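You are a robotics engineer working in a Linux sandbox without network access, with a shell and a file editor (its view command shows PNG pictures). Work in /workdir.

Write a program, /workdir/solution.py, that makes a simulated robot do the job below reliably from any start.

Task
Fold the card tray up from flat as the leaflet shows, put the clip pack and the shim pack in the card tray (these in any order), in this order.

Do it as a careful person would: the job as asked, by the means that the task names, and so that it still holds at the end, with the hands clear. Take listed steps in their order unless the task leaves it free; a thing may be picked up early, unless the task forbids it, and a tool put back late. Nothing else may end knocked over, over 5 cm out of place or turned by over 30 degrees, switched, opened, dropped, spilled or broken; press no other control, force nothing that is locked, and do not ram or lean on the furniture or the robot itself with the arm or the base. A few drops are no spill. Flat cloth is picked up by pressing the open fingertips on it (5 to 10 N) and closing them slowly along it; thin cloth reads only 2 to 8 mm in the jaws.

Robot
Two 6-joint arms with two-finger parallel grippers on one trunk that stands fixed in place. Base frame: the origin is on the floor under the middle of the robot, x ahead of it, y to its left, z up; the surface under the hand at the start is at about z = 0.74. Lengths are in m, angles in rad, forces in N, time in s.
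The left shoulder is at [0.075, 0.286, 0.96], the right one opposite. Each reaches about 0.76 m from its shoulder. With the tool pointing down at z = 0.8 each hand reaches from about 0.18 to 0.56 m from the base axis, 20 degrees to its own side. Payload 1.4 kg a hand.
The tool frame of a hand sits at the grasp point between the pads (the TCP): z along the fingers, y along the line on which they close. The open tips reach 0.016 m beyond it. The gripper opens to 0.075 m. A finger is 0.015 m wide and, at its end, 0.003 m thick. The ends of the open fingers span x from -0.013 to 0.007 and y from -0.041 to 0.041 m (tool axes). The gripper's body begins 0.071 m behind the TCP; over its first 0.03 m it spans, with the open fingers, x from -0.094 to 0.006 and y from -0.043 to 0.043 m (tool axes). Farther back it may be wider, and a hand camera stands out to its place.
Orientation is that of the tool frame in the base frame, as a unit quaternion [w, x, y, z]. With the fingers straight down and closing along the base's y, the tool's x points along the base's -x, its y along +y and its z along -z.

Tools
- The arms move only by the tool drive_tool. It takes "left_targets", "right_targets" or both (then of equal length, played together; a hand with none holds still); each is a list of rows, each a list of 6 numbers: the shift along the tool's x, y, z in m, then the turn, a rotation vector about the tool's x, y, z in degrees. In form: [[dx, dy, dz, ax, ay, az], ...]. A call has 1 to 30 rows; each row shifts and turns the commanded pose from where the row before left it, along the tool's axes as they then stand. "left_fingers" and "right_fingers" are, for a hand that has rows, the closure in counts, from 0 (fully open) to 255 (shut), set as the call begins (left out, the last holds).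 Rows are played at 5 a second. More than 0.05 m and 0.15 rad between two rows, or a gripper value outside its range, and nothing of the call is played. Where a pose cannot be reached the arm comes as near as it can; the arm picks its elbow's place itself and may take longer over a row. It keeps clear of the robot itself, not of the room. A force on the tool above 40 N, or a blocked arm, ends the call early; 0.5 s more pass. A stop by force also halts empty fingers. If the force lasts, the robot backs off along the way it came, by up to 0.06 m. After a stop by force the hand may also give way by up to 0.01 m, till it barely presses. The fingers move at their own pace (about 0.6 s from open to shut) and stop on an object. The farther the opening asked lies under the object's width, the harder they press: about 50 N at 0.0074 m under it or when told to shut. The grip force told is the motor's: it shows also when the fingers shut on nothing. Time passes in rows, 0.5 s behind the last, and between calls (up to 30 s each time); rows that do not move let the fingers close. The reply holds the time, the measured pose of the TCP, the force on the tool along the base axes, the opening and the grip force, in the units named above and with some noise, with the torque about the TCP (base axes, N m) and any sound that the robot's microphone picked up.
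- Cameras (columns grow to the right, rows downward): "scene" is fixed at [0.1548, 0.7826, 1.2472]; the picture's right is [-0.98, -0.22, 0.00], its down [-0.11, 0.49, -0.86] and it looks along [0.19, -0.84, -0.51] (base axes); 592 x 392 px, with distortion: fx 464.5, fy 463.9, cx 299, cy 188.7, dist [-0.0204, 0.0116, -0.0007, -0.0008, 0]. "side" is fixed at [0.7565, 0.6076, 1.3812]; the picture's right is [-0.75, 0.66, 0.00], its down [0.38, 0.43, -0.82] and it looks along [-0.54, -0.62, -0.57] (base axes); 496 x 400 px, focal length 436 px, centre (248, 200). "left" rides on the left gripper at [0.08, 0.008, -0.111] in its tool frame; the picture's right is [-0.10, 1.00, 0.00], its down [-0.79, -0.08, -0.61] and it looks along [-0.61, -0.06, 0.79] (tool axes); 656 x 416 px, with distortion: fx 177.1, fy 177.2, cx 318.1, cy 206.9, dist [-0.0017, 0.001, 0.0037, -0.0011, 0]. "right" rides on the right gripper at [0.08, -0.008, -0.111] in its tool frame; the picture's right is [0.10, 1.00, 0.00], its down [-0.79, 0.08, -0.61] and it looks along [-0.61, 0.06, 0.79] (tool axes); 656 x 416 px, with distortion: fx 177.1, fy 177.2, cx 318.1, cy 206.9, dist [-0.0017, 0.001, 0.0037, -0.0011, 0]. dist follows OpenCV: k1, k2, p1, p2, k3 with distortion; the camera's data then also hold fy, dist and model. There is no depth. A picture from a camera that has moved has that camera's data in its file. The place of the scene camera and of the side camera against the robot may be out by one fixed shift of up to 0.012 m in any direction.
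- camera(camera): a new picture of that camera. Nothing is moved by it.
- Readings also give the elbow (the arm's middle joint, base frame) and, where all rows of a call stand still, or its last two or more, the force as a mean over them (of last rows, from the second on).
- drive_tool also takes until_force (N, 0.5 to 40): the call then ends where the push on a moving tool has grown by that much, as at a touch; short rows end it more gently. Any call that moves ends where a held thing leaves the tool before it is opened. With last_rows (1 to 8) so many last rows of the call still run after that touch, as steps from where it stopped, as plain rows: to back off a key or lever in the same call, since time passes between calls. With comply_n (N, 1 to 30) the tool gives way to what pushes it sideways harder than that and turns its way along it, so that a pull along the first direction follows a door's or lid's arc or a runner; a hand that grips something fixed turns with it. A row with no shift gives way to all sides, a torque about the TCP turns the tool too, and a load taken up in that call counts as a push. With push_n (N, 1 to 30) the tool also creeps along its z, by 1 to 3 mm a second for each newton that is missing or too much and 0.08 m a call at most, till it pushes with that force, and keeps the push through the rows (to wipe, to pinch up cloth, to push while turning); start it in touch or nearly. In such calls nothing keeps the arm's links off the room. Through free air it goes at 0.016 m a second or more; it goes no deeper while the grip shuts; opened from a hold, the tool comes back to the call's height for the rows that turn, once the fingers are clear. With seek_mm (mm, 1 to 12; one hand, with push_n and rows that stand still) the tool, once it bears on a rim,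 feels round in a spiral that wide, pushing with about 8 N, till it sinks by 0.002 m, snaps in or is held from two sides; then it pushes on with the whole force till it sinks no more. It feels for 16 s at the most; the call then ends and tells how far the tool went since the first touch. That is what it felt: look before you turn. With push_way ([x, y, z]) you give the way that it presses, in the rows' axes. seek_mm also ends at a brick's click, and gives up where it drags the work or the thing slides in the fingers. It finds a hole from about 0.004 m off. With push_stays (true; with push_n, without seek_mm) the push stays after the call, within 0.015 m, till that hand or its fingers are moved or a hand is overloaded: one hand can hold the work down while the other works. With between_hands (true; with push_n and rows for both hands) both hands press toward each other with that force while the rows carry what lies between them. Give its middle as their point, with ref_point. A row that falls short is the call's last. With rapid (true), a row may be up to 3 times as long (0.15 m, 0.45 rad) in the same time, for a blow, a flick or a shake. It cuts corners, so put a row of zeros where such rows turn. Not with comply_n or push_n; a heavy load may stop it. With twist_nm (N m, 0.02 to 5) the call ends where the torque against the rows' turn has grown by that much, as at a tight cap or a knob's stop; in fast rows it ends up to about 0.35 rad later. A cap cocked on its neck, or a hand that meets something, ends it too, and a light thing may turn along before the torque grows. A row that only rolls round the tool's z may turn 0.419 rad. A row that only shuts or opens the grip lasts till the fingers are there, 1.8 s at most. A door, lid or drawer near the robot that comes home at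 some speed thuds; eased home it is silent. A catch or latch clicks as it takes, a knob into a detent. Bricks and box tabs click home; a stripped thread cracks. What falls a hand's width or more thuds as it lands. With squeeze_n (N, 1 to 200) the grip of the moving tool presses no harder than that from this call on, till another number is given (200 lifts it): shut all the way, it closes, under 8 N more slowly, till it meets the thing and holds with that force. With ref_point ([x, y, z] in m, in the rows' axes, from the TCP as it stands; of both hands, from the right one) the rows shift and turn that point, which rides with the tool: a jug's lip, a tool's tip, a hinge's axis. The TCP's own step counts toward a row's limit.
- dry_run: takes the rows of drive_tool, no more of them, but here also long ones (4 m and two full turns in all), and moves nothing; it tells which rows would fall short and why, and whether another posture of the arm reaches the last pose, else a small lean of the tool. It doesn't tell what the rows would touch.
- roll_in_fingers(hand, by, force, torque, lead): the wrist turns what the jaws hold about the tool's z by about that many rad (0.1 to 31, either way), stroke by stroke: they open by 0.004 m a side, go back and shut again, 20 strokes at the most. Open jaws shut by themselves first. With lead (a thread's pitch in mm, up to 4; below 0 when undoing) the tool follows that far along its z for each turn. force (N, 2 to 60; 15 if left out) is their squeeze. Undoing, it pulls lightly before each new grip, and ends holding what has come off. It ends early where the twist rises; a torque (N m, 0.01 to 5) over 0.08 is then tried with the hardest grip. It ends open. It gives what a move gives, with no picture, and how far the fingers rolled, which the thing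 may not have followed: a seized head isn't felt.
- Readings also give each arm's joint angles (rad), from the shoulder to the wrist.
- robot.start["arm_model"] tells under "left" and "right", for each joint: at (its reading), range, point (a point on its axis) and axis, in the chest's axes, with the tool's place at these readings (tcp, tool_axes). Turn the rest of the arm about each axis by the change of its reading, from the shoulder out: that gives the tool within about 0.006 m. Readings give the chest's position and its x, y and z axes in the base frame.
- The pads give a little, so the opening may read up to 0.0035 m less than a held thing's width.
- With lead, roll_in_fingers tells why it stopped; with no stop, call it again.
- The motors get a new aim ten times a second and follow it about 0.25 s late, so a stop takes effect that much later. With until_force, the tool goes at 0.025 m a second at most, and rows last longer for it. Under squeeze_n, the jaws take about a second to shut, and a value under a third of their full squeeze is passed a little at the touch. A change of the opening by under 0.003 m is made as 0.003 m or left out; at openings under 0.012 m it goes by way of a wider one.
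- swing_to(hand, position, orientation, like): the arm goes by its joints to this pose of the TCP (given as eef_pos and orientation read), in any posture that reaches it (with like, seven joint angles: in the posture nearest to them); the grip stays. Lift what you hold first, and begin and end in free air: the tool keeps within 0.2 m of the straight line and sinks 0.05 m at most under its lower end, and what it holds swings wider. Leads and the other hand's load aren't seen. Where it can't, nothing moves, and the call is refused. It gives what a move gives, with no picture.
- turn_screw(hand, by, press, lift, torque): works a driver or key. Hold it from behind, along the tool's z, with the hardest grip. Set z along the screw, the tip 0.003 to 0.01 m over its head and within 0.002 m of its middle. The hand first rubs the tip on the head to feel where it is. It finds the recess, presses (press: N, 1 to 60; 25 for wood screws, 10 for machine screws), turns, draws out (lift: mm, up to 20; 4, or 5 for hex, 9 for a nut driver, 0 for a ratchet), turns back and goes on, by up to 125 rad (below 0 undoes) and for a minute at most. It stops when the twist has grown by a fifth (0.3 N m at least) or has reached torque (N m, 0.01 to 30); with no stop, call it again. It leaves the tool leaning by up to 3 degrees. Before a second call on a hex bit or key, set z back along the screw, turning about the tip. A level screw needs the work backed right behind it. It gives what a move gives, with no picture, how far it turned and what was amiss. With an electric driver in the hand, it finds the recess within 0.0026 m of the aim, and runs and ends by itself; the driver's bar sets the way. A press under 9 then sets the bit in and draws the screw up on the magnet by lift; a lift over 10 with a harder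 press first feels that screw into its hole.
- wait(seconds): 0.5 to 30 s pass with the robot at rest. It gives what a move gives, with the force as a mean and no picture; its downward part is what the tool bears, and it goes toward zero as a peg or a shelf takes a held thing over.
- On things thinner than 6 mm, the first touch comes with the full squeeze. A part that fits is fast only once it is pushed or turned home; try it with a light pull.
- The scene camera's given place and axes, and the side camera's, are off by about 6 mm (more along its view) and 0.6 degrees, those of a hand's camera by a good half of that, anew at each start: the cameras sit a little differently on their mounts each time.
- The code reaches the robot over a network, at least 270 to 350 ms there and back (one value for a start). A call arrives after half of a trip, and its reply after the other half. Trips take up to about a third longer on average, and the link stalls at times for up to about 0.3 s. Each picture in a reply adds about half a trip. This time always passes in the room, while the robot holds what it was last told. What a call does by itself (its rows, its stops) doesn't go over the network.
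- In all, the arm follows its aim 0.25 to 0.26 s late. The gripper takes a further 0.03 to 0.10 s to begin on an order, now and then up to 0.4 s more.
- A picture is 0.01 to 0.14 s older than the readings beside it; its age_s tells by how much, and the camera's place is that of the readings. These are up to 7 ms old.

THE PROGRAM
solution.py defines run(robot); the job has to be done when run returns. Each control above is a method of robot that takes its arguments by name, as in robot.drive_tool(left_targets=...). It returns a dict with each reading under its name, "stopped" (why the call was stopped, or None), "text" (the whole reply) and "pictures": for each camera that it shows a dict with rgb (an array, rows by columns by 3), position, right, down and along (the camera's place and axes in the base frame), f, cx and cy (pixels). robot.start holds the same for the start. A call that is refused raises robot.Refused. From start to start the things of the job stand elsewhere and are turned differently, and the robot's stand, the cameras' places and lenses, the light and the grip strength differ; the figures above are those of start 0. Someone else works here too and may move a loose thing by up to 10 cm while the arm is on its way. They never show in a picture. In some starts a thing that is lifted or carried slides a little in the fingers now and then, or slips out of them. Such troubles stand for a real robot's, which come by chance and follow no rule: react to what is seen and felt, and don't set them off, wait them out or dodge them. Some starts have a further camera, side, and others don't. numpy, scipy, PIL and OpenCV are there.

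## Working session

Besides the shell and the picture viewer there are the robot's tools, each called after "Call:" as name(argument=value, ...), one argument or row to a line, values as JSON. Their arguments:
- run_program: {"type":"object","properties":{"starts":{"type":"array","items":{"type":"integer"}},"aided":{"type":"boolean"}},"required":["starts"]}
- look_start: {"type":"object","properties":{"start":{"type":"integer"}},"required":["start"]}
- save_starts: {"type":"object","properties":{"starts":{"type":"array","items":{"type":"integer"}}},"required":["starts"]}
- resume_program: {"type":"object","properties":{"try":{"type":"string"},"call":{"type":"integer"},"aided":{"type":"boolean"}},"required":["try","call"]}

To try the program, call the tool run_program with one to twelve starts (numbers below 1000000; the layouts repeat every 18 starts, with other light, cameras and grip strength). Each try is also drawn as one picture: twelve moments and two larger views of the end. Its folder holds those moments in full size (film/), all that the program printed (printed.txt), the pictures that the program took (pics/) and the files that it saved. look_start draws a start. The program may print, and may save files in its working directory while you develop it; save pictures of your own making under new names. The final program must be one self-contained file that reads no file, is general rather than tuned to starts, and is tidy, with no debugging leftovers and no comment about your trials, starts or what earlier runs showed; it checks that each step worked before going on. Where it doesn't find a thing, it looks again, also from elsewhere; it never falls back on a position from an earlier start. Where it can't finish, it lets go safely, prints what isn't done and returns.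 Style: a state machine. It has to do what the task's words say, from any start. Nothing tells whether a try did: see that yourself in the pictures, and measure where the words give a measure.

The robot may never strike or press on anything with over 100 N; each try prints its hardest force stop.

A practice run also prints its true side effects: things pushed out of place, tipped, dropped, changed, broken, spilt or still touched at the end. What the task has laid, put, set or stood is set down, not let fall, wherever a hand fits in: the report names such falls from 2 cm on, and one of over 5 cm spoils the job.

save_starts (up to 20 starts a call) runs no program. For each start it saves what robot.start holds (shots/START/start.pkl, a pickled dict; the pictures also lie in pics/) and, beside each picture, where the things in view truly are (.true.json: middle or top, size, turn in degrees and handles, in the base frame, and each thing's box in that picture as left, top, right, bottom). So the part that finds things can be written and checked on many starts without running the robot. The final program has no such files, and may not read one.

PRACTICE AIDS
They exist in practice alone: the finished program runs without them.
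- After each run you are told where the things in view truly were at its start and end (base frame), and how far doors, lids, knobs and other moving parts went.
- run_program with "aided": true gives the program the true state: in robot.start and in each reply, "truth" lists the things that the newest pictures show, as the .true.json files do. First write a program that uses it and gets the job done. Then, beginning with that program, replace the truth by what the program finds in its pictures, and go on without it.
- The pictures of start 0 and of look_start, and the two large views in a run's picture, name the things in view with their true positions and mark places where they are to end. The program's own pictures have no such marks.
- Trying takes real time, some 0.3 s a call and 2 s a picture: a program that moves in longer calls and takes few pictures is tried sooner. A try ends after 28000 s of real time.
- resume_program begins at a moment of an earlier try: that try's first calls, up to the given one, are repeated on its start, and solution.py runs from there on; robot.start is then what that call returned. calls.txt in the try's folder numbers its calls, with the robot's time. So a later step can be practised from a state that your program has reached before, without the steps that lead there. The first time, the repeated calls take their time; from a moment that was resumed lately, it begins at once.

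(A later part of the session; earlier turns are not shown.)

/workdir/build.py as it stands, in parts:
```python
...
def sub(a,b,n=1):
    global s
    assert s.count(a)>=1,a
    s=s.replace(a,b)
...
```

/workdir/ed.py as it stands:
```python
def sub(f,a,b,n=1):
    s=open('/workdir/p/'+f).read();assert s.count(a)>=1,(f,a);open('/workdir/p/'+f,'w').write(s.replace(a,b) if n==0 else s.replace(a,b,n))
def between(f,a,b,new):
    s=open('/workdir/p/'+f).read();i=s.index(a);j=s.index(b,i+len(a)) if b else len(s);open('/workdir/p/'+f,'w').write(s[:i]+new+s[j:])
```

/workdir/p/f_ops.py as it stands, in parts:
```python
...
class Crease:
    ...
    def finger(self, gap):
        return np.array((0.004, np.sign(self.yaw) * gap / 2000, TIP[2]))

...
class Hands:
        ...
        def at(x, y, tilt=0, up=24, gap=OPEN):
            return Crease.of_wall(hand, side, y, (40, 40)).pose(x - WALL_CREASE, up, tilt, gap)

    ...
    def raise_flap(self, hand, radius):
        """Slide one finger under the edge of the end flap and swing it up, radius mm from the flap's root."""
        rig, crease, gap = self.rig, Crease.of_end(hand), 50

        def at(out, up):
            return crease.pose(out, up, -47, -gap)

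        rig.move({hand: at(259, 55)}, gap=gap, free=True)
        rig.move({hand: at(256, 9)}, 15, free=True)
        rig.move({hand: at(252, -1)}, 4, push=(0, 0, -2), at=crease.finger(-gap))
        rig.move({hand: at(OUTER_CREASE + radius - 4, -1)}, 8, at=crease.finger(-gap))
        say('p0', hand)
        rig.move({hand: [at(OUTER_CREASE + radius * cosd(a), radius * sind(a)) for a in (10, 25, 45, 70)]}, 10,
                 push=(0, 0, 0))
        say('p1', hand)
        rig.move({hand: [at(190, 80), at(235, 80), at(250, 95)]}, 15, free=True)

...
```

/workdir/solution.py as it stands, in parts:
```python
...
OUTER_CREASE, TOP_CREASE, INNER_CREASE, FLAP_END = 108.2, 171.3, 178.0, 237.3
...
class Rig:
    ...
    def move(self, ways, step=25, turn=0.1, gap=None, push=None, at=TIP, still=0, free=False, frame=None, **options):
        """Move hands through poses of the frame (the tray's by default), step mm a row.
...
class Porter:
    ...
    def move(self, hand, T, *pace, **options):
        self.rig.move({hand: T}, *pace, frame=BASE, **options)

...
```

```bash
cd /workdir; sed -n 1540,1873p solution.py
```

```text
# ---------------------------------------------------------------- the job

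# Poses (x, y, z, yaw, lean) of the left hand, mirrored for the right one.
SURVEY_POSES = ((330, 170, 935, 0, 0), (400, 200, 920, -25, 0), (380, 330, 925, -50, 20), (300, 330, 935, 35, 0))
SEARCH_POSES = ((440, 220, 900, -50, 0), (400, 350, 900, 20, 0), (250, 450, 940, 70, 0))
# Room that the blank and the hands need round the tray, as boxes of (lowest X, highest X, half length).
WORK_ROOM = ((-145, 145, 185), (-85, 85, 255), (-35, 55, 310))
# Points round the tray that have to lie over free bench top, for the work on its walls (0) and on either end.
ELBOW_ROOM = {0: [(x, end * y, 0) for end in (1, -1) for x, y in ((-35, 70), (70, 290))],
              **{end: [(-10, end * 265, 0), (40, end * 385, 0)] for end in (1, -1)}}
EAR_SQUARE = 68
PATIENCE = dict(survey=8, search=6, inspect=90, decide=120, recover=14, centre=30, calibrate=3, park=5,
                tip_wall=9, raise_wall=6, fold_ears=5, lift_flap=7, roll_end=5, stow=10, slide=10, finish=3)


class Job:
    """The state machine. A state is a method's name and its arguments; the method gives the next state."""

    def __init__(self, robot):
        self.rig = Rig(robot)
        self.eyes = Eyes(self.rig)
        self.hands = Hands(self.rig, self.eyes)
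        self.packs = {pack.name: pack for pack in the_packs()}
        self.porter = Porter(self.rig, self.eyes, list(self.packs.values()))
        self.fixed_cameras = [name for name in robot.start['pictures'] if name not in HANDS]
        self.visits = collections.Counter()
        self.places, self.work, self.drags = {}, None, 0
        self.calibrated = self.begun = self.troubled = False
        self.clicks_due, self.tipped = {}, {1: False, -1: False}
        self.state = ('survey',)

    def run(self):
        while self.state != ('done',):
            name, *arguments = self.state
            self.visits[self.state] += 1
            if self.visits[self.state] > PATIENCE[name]:
                return self.give_up()
            try:
                self.state = getattr(self, name)(*arguments)
            except Trouble as trouble:
                print('Trouble in the step "%s": %s' % (name.replace('_', ' '), trouble))
                self.state = ('recover',)

    # ---- what is known

    def clicked(self, end):
        return self.rig.clicks >= self.clicks_due.get(end, np.inf)

    def locked(self, end):
        """Whether an end stands upright by itself after its tabs clicked, or after it was pressed home three times."""
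        return self.eyes.angles['outer', end] > 78 and (self.clicked(end) or self.visits['roll_end', end] > 2)

    def curl(self, end):
        return self.eyes.angles['top', end] + self.eyes.angles['inner', end]

    def take_as_locked(self, end):
        angles = self.eyes.angles
        angles.update(zip([(part, end) for part in FLAP], LOCKED))
        for side in (NEAR, FAR):
            angles['ear', side, end] = 90
            angles['wall', side] = min(angles['wall', side], 90)

    def stowed(self, pack):
        if pack.pose is None or not pack.fetched:
            return False
        return inside(1000 * apply(inv(self.rig.tray), pack.outline(pack.pose)), (-78, -114, -10), (78, 114, 55)).all()

    def in_the_way(self, pack, at, margin):
        points = 1000 * np.vstack([apply(inv(place), pack.outline(at, margin)) for place in self.places.values()])
        return any(inside(points, (low, -half, -50), (high, half, 90)).any() for low, high, half in WORK_ROOM)

    def off_centre(self):
        """How far the tray is from the working place; under 1 is as near as dragging brings it."""
        x, y, _, _, _, yaw = to_six(inv(self.work) @ self.rig.tray)
        return max(abs(x) / 0.012, abs(y) / 0.02, abs(yaw) / 0.07)

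    def wall_slack(self, side):
        """Whether a long wall whose ears are still flat leans out too far; less is asked of it with every try."""
        angles = self.eyes.angles
        last = side == FAR or angles['wall', FAR] < 18
        least = max(65, 86 - 7 * self.visits['raise_wall', side]) if last else 65
        return angles['wall', side] < least and max(angles['ear', side, end] for end in (1, -1)) < 25

    def ears_bar(self, end):
        """Whether an ear stands out far enough to bar the flap's way, or the flap has twice failed to rise."""
        angles, tries = self.eyes.angles, self.visits['fold_ears', end]
        ear, flat = min(angles['ear', side, end] for side in (NEAR, FAR)), angles['outer', end] < 13
        if flat and tries < 3:
            return ear < EAR_SQUARE or self.visits['lift_flap', end] >= 2 * tries
        return ear < 52 and angles['outer', end] < 35 and self.curl(end) < 45

    def next_fold(self):
        angles = self.eyes.angles
        for side in (NEAR, FAR):
            if angles['wall', side] < 18:
                return 'tip_wall', side
            if self.wall_slack(side):
                return 'raise_wall', side
        for end in (1, -1):
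            if self.ears_bar(end):
                return 'fold_ears', end
        for end in (1, -1):
            if not self.locked(end):
                return ('lift_flap' if angles['outer', end] < 13 else 'roll_end'), end
        return None

    def next_pack(self):
        """A pack that has yet to be set down in the tray; one that gives trouble lets the other go first."""
        waiting = [pack for name, pack in self.packs.items()
                   if not self.stowed(pack) or (pack.laid is None and self.visits['stow', name] < 8)]
        return min(waiting, key=lambda pack: (self.visits['stow', pack.name] + self.visits['search', pack.name]) // 4,
                   default=None)

    # ---- states that look

    def look_about(self, poses):
        """Pictures of both hand cameras from these poses and of the fixed ones, searched for the tray."""
        rig, views, seen = self.rig, [], False
        for x, y, z, yaw, lean in poses:
            rig.move({hand: tool((x, s * y, z), -s * yaw, 0, -lean) for hand, s in SIGN.items()}, 40, 0.13, gap=OPEN,
                     frame=BASE, free=True)
            views = views or [rig.view(name) for name in self.fixed_cameras]
            views += [rig.view(hand) for hand in HANDS]
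            if seen or not self.eyes.flat() or self.eyes.find(views):
                seen |= any([self.eyes.look(hand, view) for hand, view in zip(HANDS, views[-2:])])
        for pack in self.packs.values():
            pack.find(views)
        return views[len(self.fixed_cameras):], seen

    def survey(self):
        self.rig.loosen(0.05)
        views, seen = self.look_about(SURVEY_POSES if self.visits['survey',] % 2 else SEARCH_POSES)
        if not seen:
            return 'survey',
        if self.work is None:
            x, y, _ = self.rig.tray[:3, 3]
            self.porter.bench = bench = Bench(views, self.rig.tray)
            wish = flat_pose(np.clip(x - 0.07, 0.39, 0.41), np.clip(y, -0.02, 0.06), 0)
            self.work = bench.best_pose(wish, ELBOW_ROOM[0])
            self.places = {part: bench.best_pose(self.work, points, 15) for part, points in ELBOW_ROOM.items()}
        return ('inspect' if self.begun else 'decide'),

    def search(self, name):
        self.look_about(SEARCH_POSES if self.visits['search', name] % 2 else SURVEY_POSES)
        return 'decide',

    def inspect(self):
        """See where the tray is, how far it is folded and where the packs are."""
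        rig, views, good = self.rig, [], []
        rig.loosen()
        for hand in sorted(HANDS, key=lambda hand: np.allclose(rig.arms[hand].goal, REST[hand])):
            s = SIGN[hand]
            self.hands.rest(OTHER[hand])
            for T, gap in ((tool((-15, s * 60, 100), 0, -s * 8), 0), (tool((0, s * 95, 110), -s * 90, -s * 5), OPEN)):
                rig.move({hand: T}, 35, 0.13, gap=gap, frame=self.work, free=True)
                views.append(rig.view(hand))
                if self.eyes.look(hand, views[-1]):
                    good.append(views[-1])
        if len(good) < 2:
            return 'survey',
        if self.begun:
            self.eyes.measure(good)
        for end in filter(self.locked, (1, -1)):
            self.take_as_locked(end)
        for pack in self.packs.values():
            pack.find(views)
        return 'decide',

    def decide(self):
        fold = self.next_fold()
        for name, pack in self.packs.items():
            if fold and pack.pose is not None and self.visits['park', name] < PATIENCE['park']:
                if self.in_the_way(pack, pack.pose, -12 if self.begun else 0):
                    return 'park', name
        part = fold[1] if fold and fold[0] in ('lift_flap', 'roll_end') else 0
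        self.work = self.places[part]
        roomy = self.porter.bench.least_room(self.rig.tray, ELBOW_ROOM[part]) > 25
        if self.off_centre() > (3 if not fold else 1.8 if self.calibrated and roomy and not self.troubled else 1.1):
            if self.drags < (3 if self.begun else 8) and not self.eyes.loaded:
                self.drags += 1
                return 'centre',
        self.troubled, self.drags = False, 0
        if not self.calibrated:
            return 'calibrate',
        if fold:
            self.begun = True
            return fold
        pack = self.next_pack()
        if pack:
            return ('search' if pack.pose is None else 'stow'), pack.name
        return 'finish',

    def finish(self):
        self.hands.rest(*HANDS)
        print('The tray is folded and both packs are in it.')
        if not all(self.clicked(end) for end in (1, -1)):
            print('Not sure: both ends stand upright, but not every tab was heard to click.')
        return 'done',

    # ---- states that get ready

    def centre(self):
        self.hands.rest(*HANDS)
        self.hands.drag(self.work)
        self.hands.rest(*HANDS)
        return ('inspect' if self.begun else 'decide'),

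    def calibrate(self):
        self.hands.rest(*HANDS)
        for hand in HANDS:
            self.hands.calibrate(hand)
        self.calibrated = True
        return 'inspect',

    def park(self, name):
        pack, porter = self.packs[name], self.porter
        self.hands.rest(*HANDS)
        plan = porter.plan(pack, lambda hand: porter.bench_spots(
            hand, pack, lambda spot: not self.in_the_way(pack, spot, 18)))
        if plan and porter.take(plan[0], pack, plan[1]):
            hand, grip, spot = plan
            spot[2, 3] = pack.pose[2, 3]
            porter.carry(hand, pack, spot @ grip)
            porter.set_down(hand, pack, spot @ grip)
            pack.pose = spot
            pack.find([self.rig.view(hand)])
        self.hands.rest(*HANDS)
        return 'decide',

    # ---- states that fold

    def wall_hand(self, side):
        """The hand that reaches the far wall best, or keeps farthest from the trunk at the near one."""
        lead = self.work[1, 3] if side == FAR else self.work[1, 3] - 0.012 * yaw_of(self.rig.tray)
        return 'left' if lead >= 0 else 'right'

    def tip_wall(self, side):
        hand, flat = self.wall_hand(side), self.eyes.angles['wall', side] < 4
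        self.hands.rest(OTHER[hand])
        self.hands.pinch_wall(hand, side, (12, 22) if flat else (14, 28, 42))
        self.eyes.angles['wall', side] = 8 if flat else 28
        return 'inspect',

    def raise_wall(self, side):
        hand = self.wall_hand(side)
        with self.hands.holding(OTHER[hand], *((14, 56, -10, -3) if side == NEAR else (-25, 56, -17, 3))):
            self.hands.raise_wall(hand, side, self.eyes.angles['wall', side], 150)
        self.eyes.angles['wall', side] = 80
        return 'inspect',

    def fold_ears(self, end):
        hand, angles = HAND_AT[end], self.eyes.angles
        with self.hands.holding(OTHER[hand], -5, 45):
            for side in [side for side in (FAR, NEAR) if angles['ear', side, end] < EAR_SQUARE] or (FAR, NEAR):
                self.hands.fold_ear(hand, side)
                angles['ear', side, end] = 76
        return 'inspect',

    def lift_flap(self, end):
        hand, angles = HAND_AT[end], self.eyes.angles
        with self.hands.holding(OTHER[hand], -15, 60):
            if not self.tipped[end] and self.curl(end) < 18:
                self.tipped[end] = any(self.hands.pinch_flap(hand) for _ in range(2))
            if self.tipped[end] or self.curl(end) >= 18:
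                self.hands.raise_flap(hand, 104 if self.curl(end) < 25 else 92)
                self.tipped[end] = False
                angles.update({('outer', end): 22, ('inner', end): max(9, angles['inner', end])})
        return 'inspect',

    def roll_end(self, end):
        hand = HAND_AT[end]
        self.hands.rest(hand)
        self.hands.hold(OTHER[hand], -15, 60)
        again = end in self.clicks_due
        held = min((FAR, NEAR), key=lambda side: self.eyes.angles['wall', side]) if again else FAR
        if not again or self.clicked(end):
            self.clicks_due[end] = self.rig.clicks + 2
        self.hands.roll_end(hand, self.curl(end) > 60, held, self.clicks_due[end])
        self.take_as_locked(end)
        self.hands.rest(hand)
        return 'inspect',

    # ---- states that fill the tray

    def stow(self, name):
        pack, porter, rig = self.packs[name], self.porter, self.rig
        self.hands.rest(*HANDS)
        pack.boxed_in = self.stowed(pack)
        strays = [other for other in self.packs.values()
                  if other is not pack and self.stowed(other) and not other.confirm(rig.tray)]
        plan = porter.plan(pack, lambda hand: porter.tray_spots(hand, pack))
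        if plan is None:
            crowded = strays and any(porter.grips(pack, pack.pose))
            return ('stow', strays[0].name) if crowded else ('slide', name)
        hand, grip, spot = plan
        if not porter.take(hand, pack, grip):
            return 'decide',
        place = inv(rig.tray) @ spot
        self.eyes.loaded, pack.fetched, pack.laid = True, True, None
        porter.carry(hand, pack, spot @ grip)
        self.eyes.look(hand)
        porter.set_down(hand, pack, rig.tray @ place @ grip)
        pack.pose, pack.laid = None, place
        return 'inspect',

    def slide(self, name):
        pack = self.packs[name]
        self.porter.slide(pack, (0.03, 0.05) if pack.boxed_in else (0.08, 0.13, 0.18))
        return 'decide',

    # ---- states for trouble

    def let_go(self):
        self.porter.put_back()
        for hand in sorted(HANDS, key=lambda hand: -self.rig.arms[hand].now()[2, 3]):
            with contextlib.suppress(Trouble):
                self.hands.withdraw(hand)

    def recover(self):
        self.let_go()
        self.troubled = True
        return ('inspect' if self.calibrated else 'survey'),

    def give_up(self):
        self.let_go()
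        open_points = ['the tray is not folded'] if self.work is None or self.next_fold() else []
        open_points += ['the %s is not in the tray' % name for name, pack in self.packs.items() if not self.stowed(pack)]
        print('Not done: %s.' % '; '.join(open_points or ['the result could not be checked']))


def run(robot):
    Job(robot).run()
```

```bash
cd /workdir; python3 - <<'E'
from ed import *
sub('p/f_ops.py',"rig.move({hand: at(252, -1)}, 4, push=(0, 0, -2), at=crease.finger(-gap))","rig.move({hand: at(252, -2)}, 4, push=(0, 0, -3), at=crease.finger(-gap))")
sub('p/f_ops.py',"rig.move({hand: at(OUTER_CREASE + radius - 4, -1)}, 8, at=crease.finger(-gap))","rig.move({hand: at(OUTER_CREASE + radius - 4, -2)}, 8, at=crease.finger(-gap))")
E
python3 build.py; grep -n "def raise_flap" -A16 solution.py; cp -r p p_bak092; cp solution.py final_092.py
```

```text
1873 lines
1275:    def raise_flap(self, hand, radius):
1276-        """Slide one finger under the edge of the end flap and swing it up, radius mm from the flap's root."""
1277-        rig, crease, gap = self.rig, Crease.of_end(hand), 50
1278-
1279-        def at(out, up):
1280-            return crease.pose(out, up, -47, -gap)
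1281-
1282-        rig.move({hand: at(259, 55)}, gap=gap, free=True)
1283-        rig.move({hand: at(256, 9)}, 15, free=True)
1284-        rig.move({hand: at(252, -1)}, 4, push=(0, 0, -2), at=crease.finger(-gap))
1285-        rig.move({hand: at(OUTER_CREASE + radius - 4, -1)}, 8, at=crease.finger(-gap))
1286-        rig.move({hand: [at(OUTER_CREASE + radius * cosd(a), radius * sind(a)) for a in (10, 25, 45, 70)]}, 10,
1287-                 push=(0, 0, 0))
1288-        rig.move({hand: [at(190, 80), at(235, 80), at(250, 95)]}, 15, free=True)
1289-
1290-    def roll(self, hand, *stages):
1291-        """Stages of (out, up, lean, gap, pull inwards, press down) for the inner fingertip at an end."""Traceback (most recent call last):
  File "<stdin>", line 2, in <module>
  File "/workdir/ed.py", line 2, in sub
    s=open('/workdir/p/'+f).read();assert s.count(a)>=1,(f,a);open('/workdir/p/'+f,'w').write(s.replace(a,b) if n==0 else s.replace(a,b,n))
      ~~~~^^^^^^^^^^^^^^^^^
FileNotFoundError: [Errno 2] No such file or directory: '/workdir/p/p/f_ops.py'
```

```bash
cd /workdir; python3 - <<'E'
from ed import *
sub('f_ops.py',"rig.move({hand: at(252, -1)}, 4, push=(0, 0, -2), at=crease.finger(-gap))","rig.move({hand: at(252, -2)}, 4, push=(0, 0, -3), at=crease.finger(-gap))")
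sub('f_ops.py',"rig.move({hand: at(OUTER_CREASE + radius - 4, -1)}, 8, at=crease.finger(-gap))","rig.move({hand: at(OUTER_CREASE + radius - 4, -2)}, 8, at=crease.finger(-gap))")
E
python3 build.py; grep -n "def raise_flap" -A12 solution.py; rm -rf p_bak092; cp -r p p_bak092; cp solution.py final_092.py
```

```text
1873 lines
1275:    def raise_flap(self, hand, radius):
1276-        """Slide one finger under the edge of the end flap and swing it up, radius mm from the flap's root."""
1277-        rig, crease, gap = self.rig, Crease.of_end(hand), 50
1278-
1279-        def at(out, up):
1280-            return crease.pose(out, up, -47, -gap)
1281-
1282-        rig.move({hand: at(259, 55)}, gap=gap, free=True)
1283-        rig.move({hand: at(256, 9)}, 15, free=True)
1284-        rig.move({hand: at(252, -2)}, 4, push=(0, 0, -3), at=crease.finger(-gap))
1285-        rig.move({hand: at(OUTER_CREASE + radius - 4, -2)}, 8, at=crease.finger(-gap))
1286-        rig.move({hand: [at(OUTER_CREASE + radius * cosd(a), radius * sind(a)) for a in (10, 25, 45, 70)]}, 10,
1287-                 push=(0, 0, 0))
```

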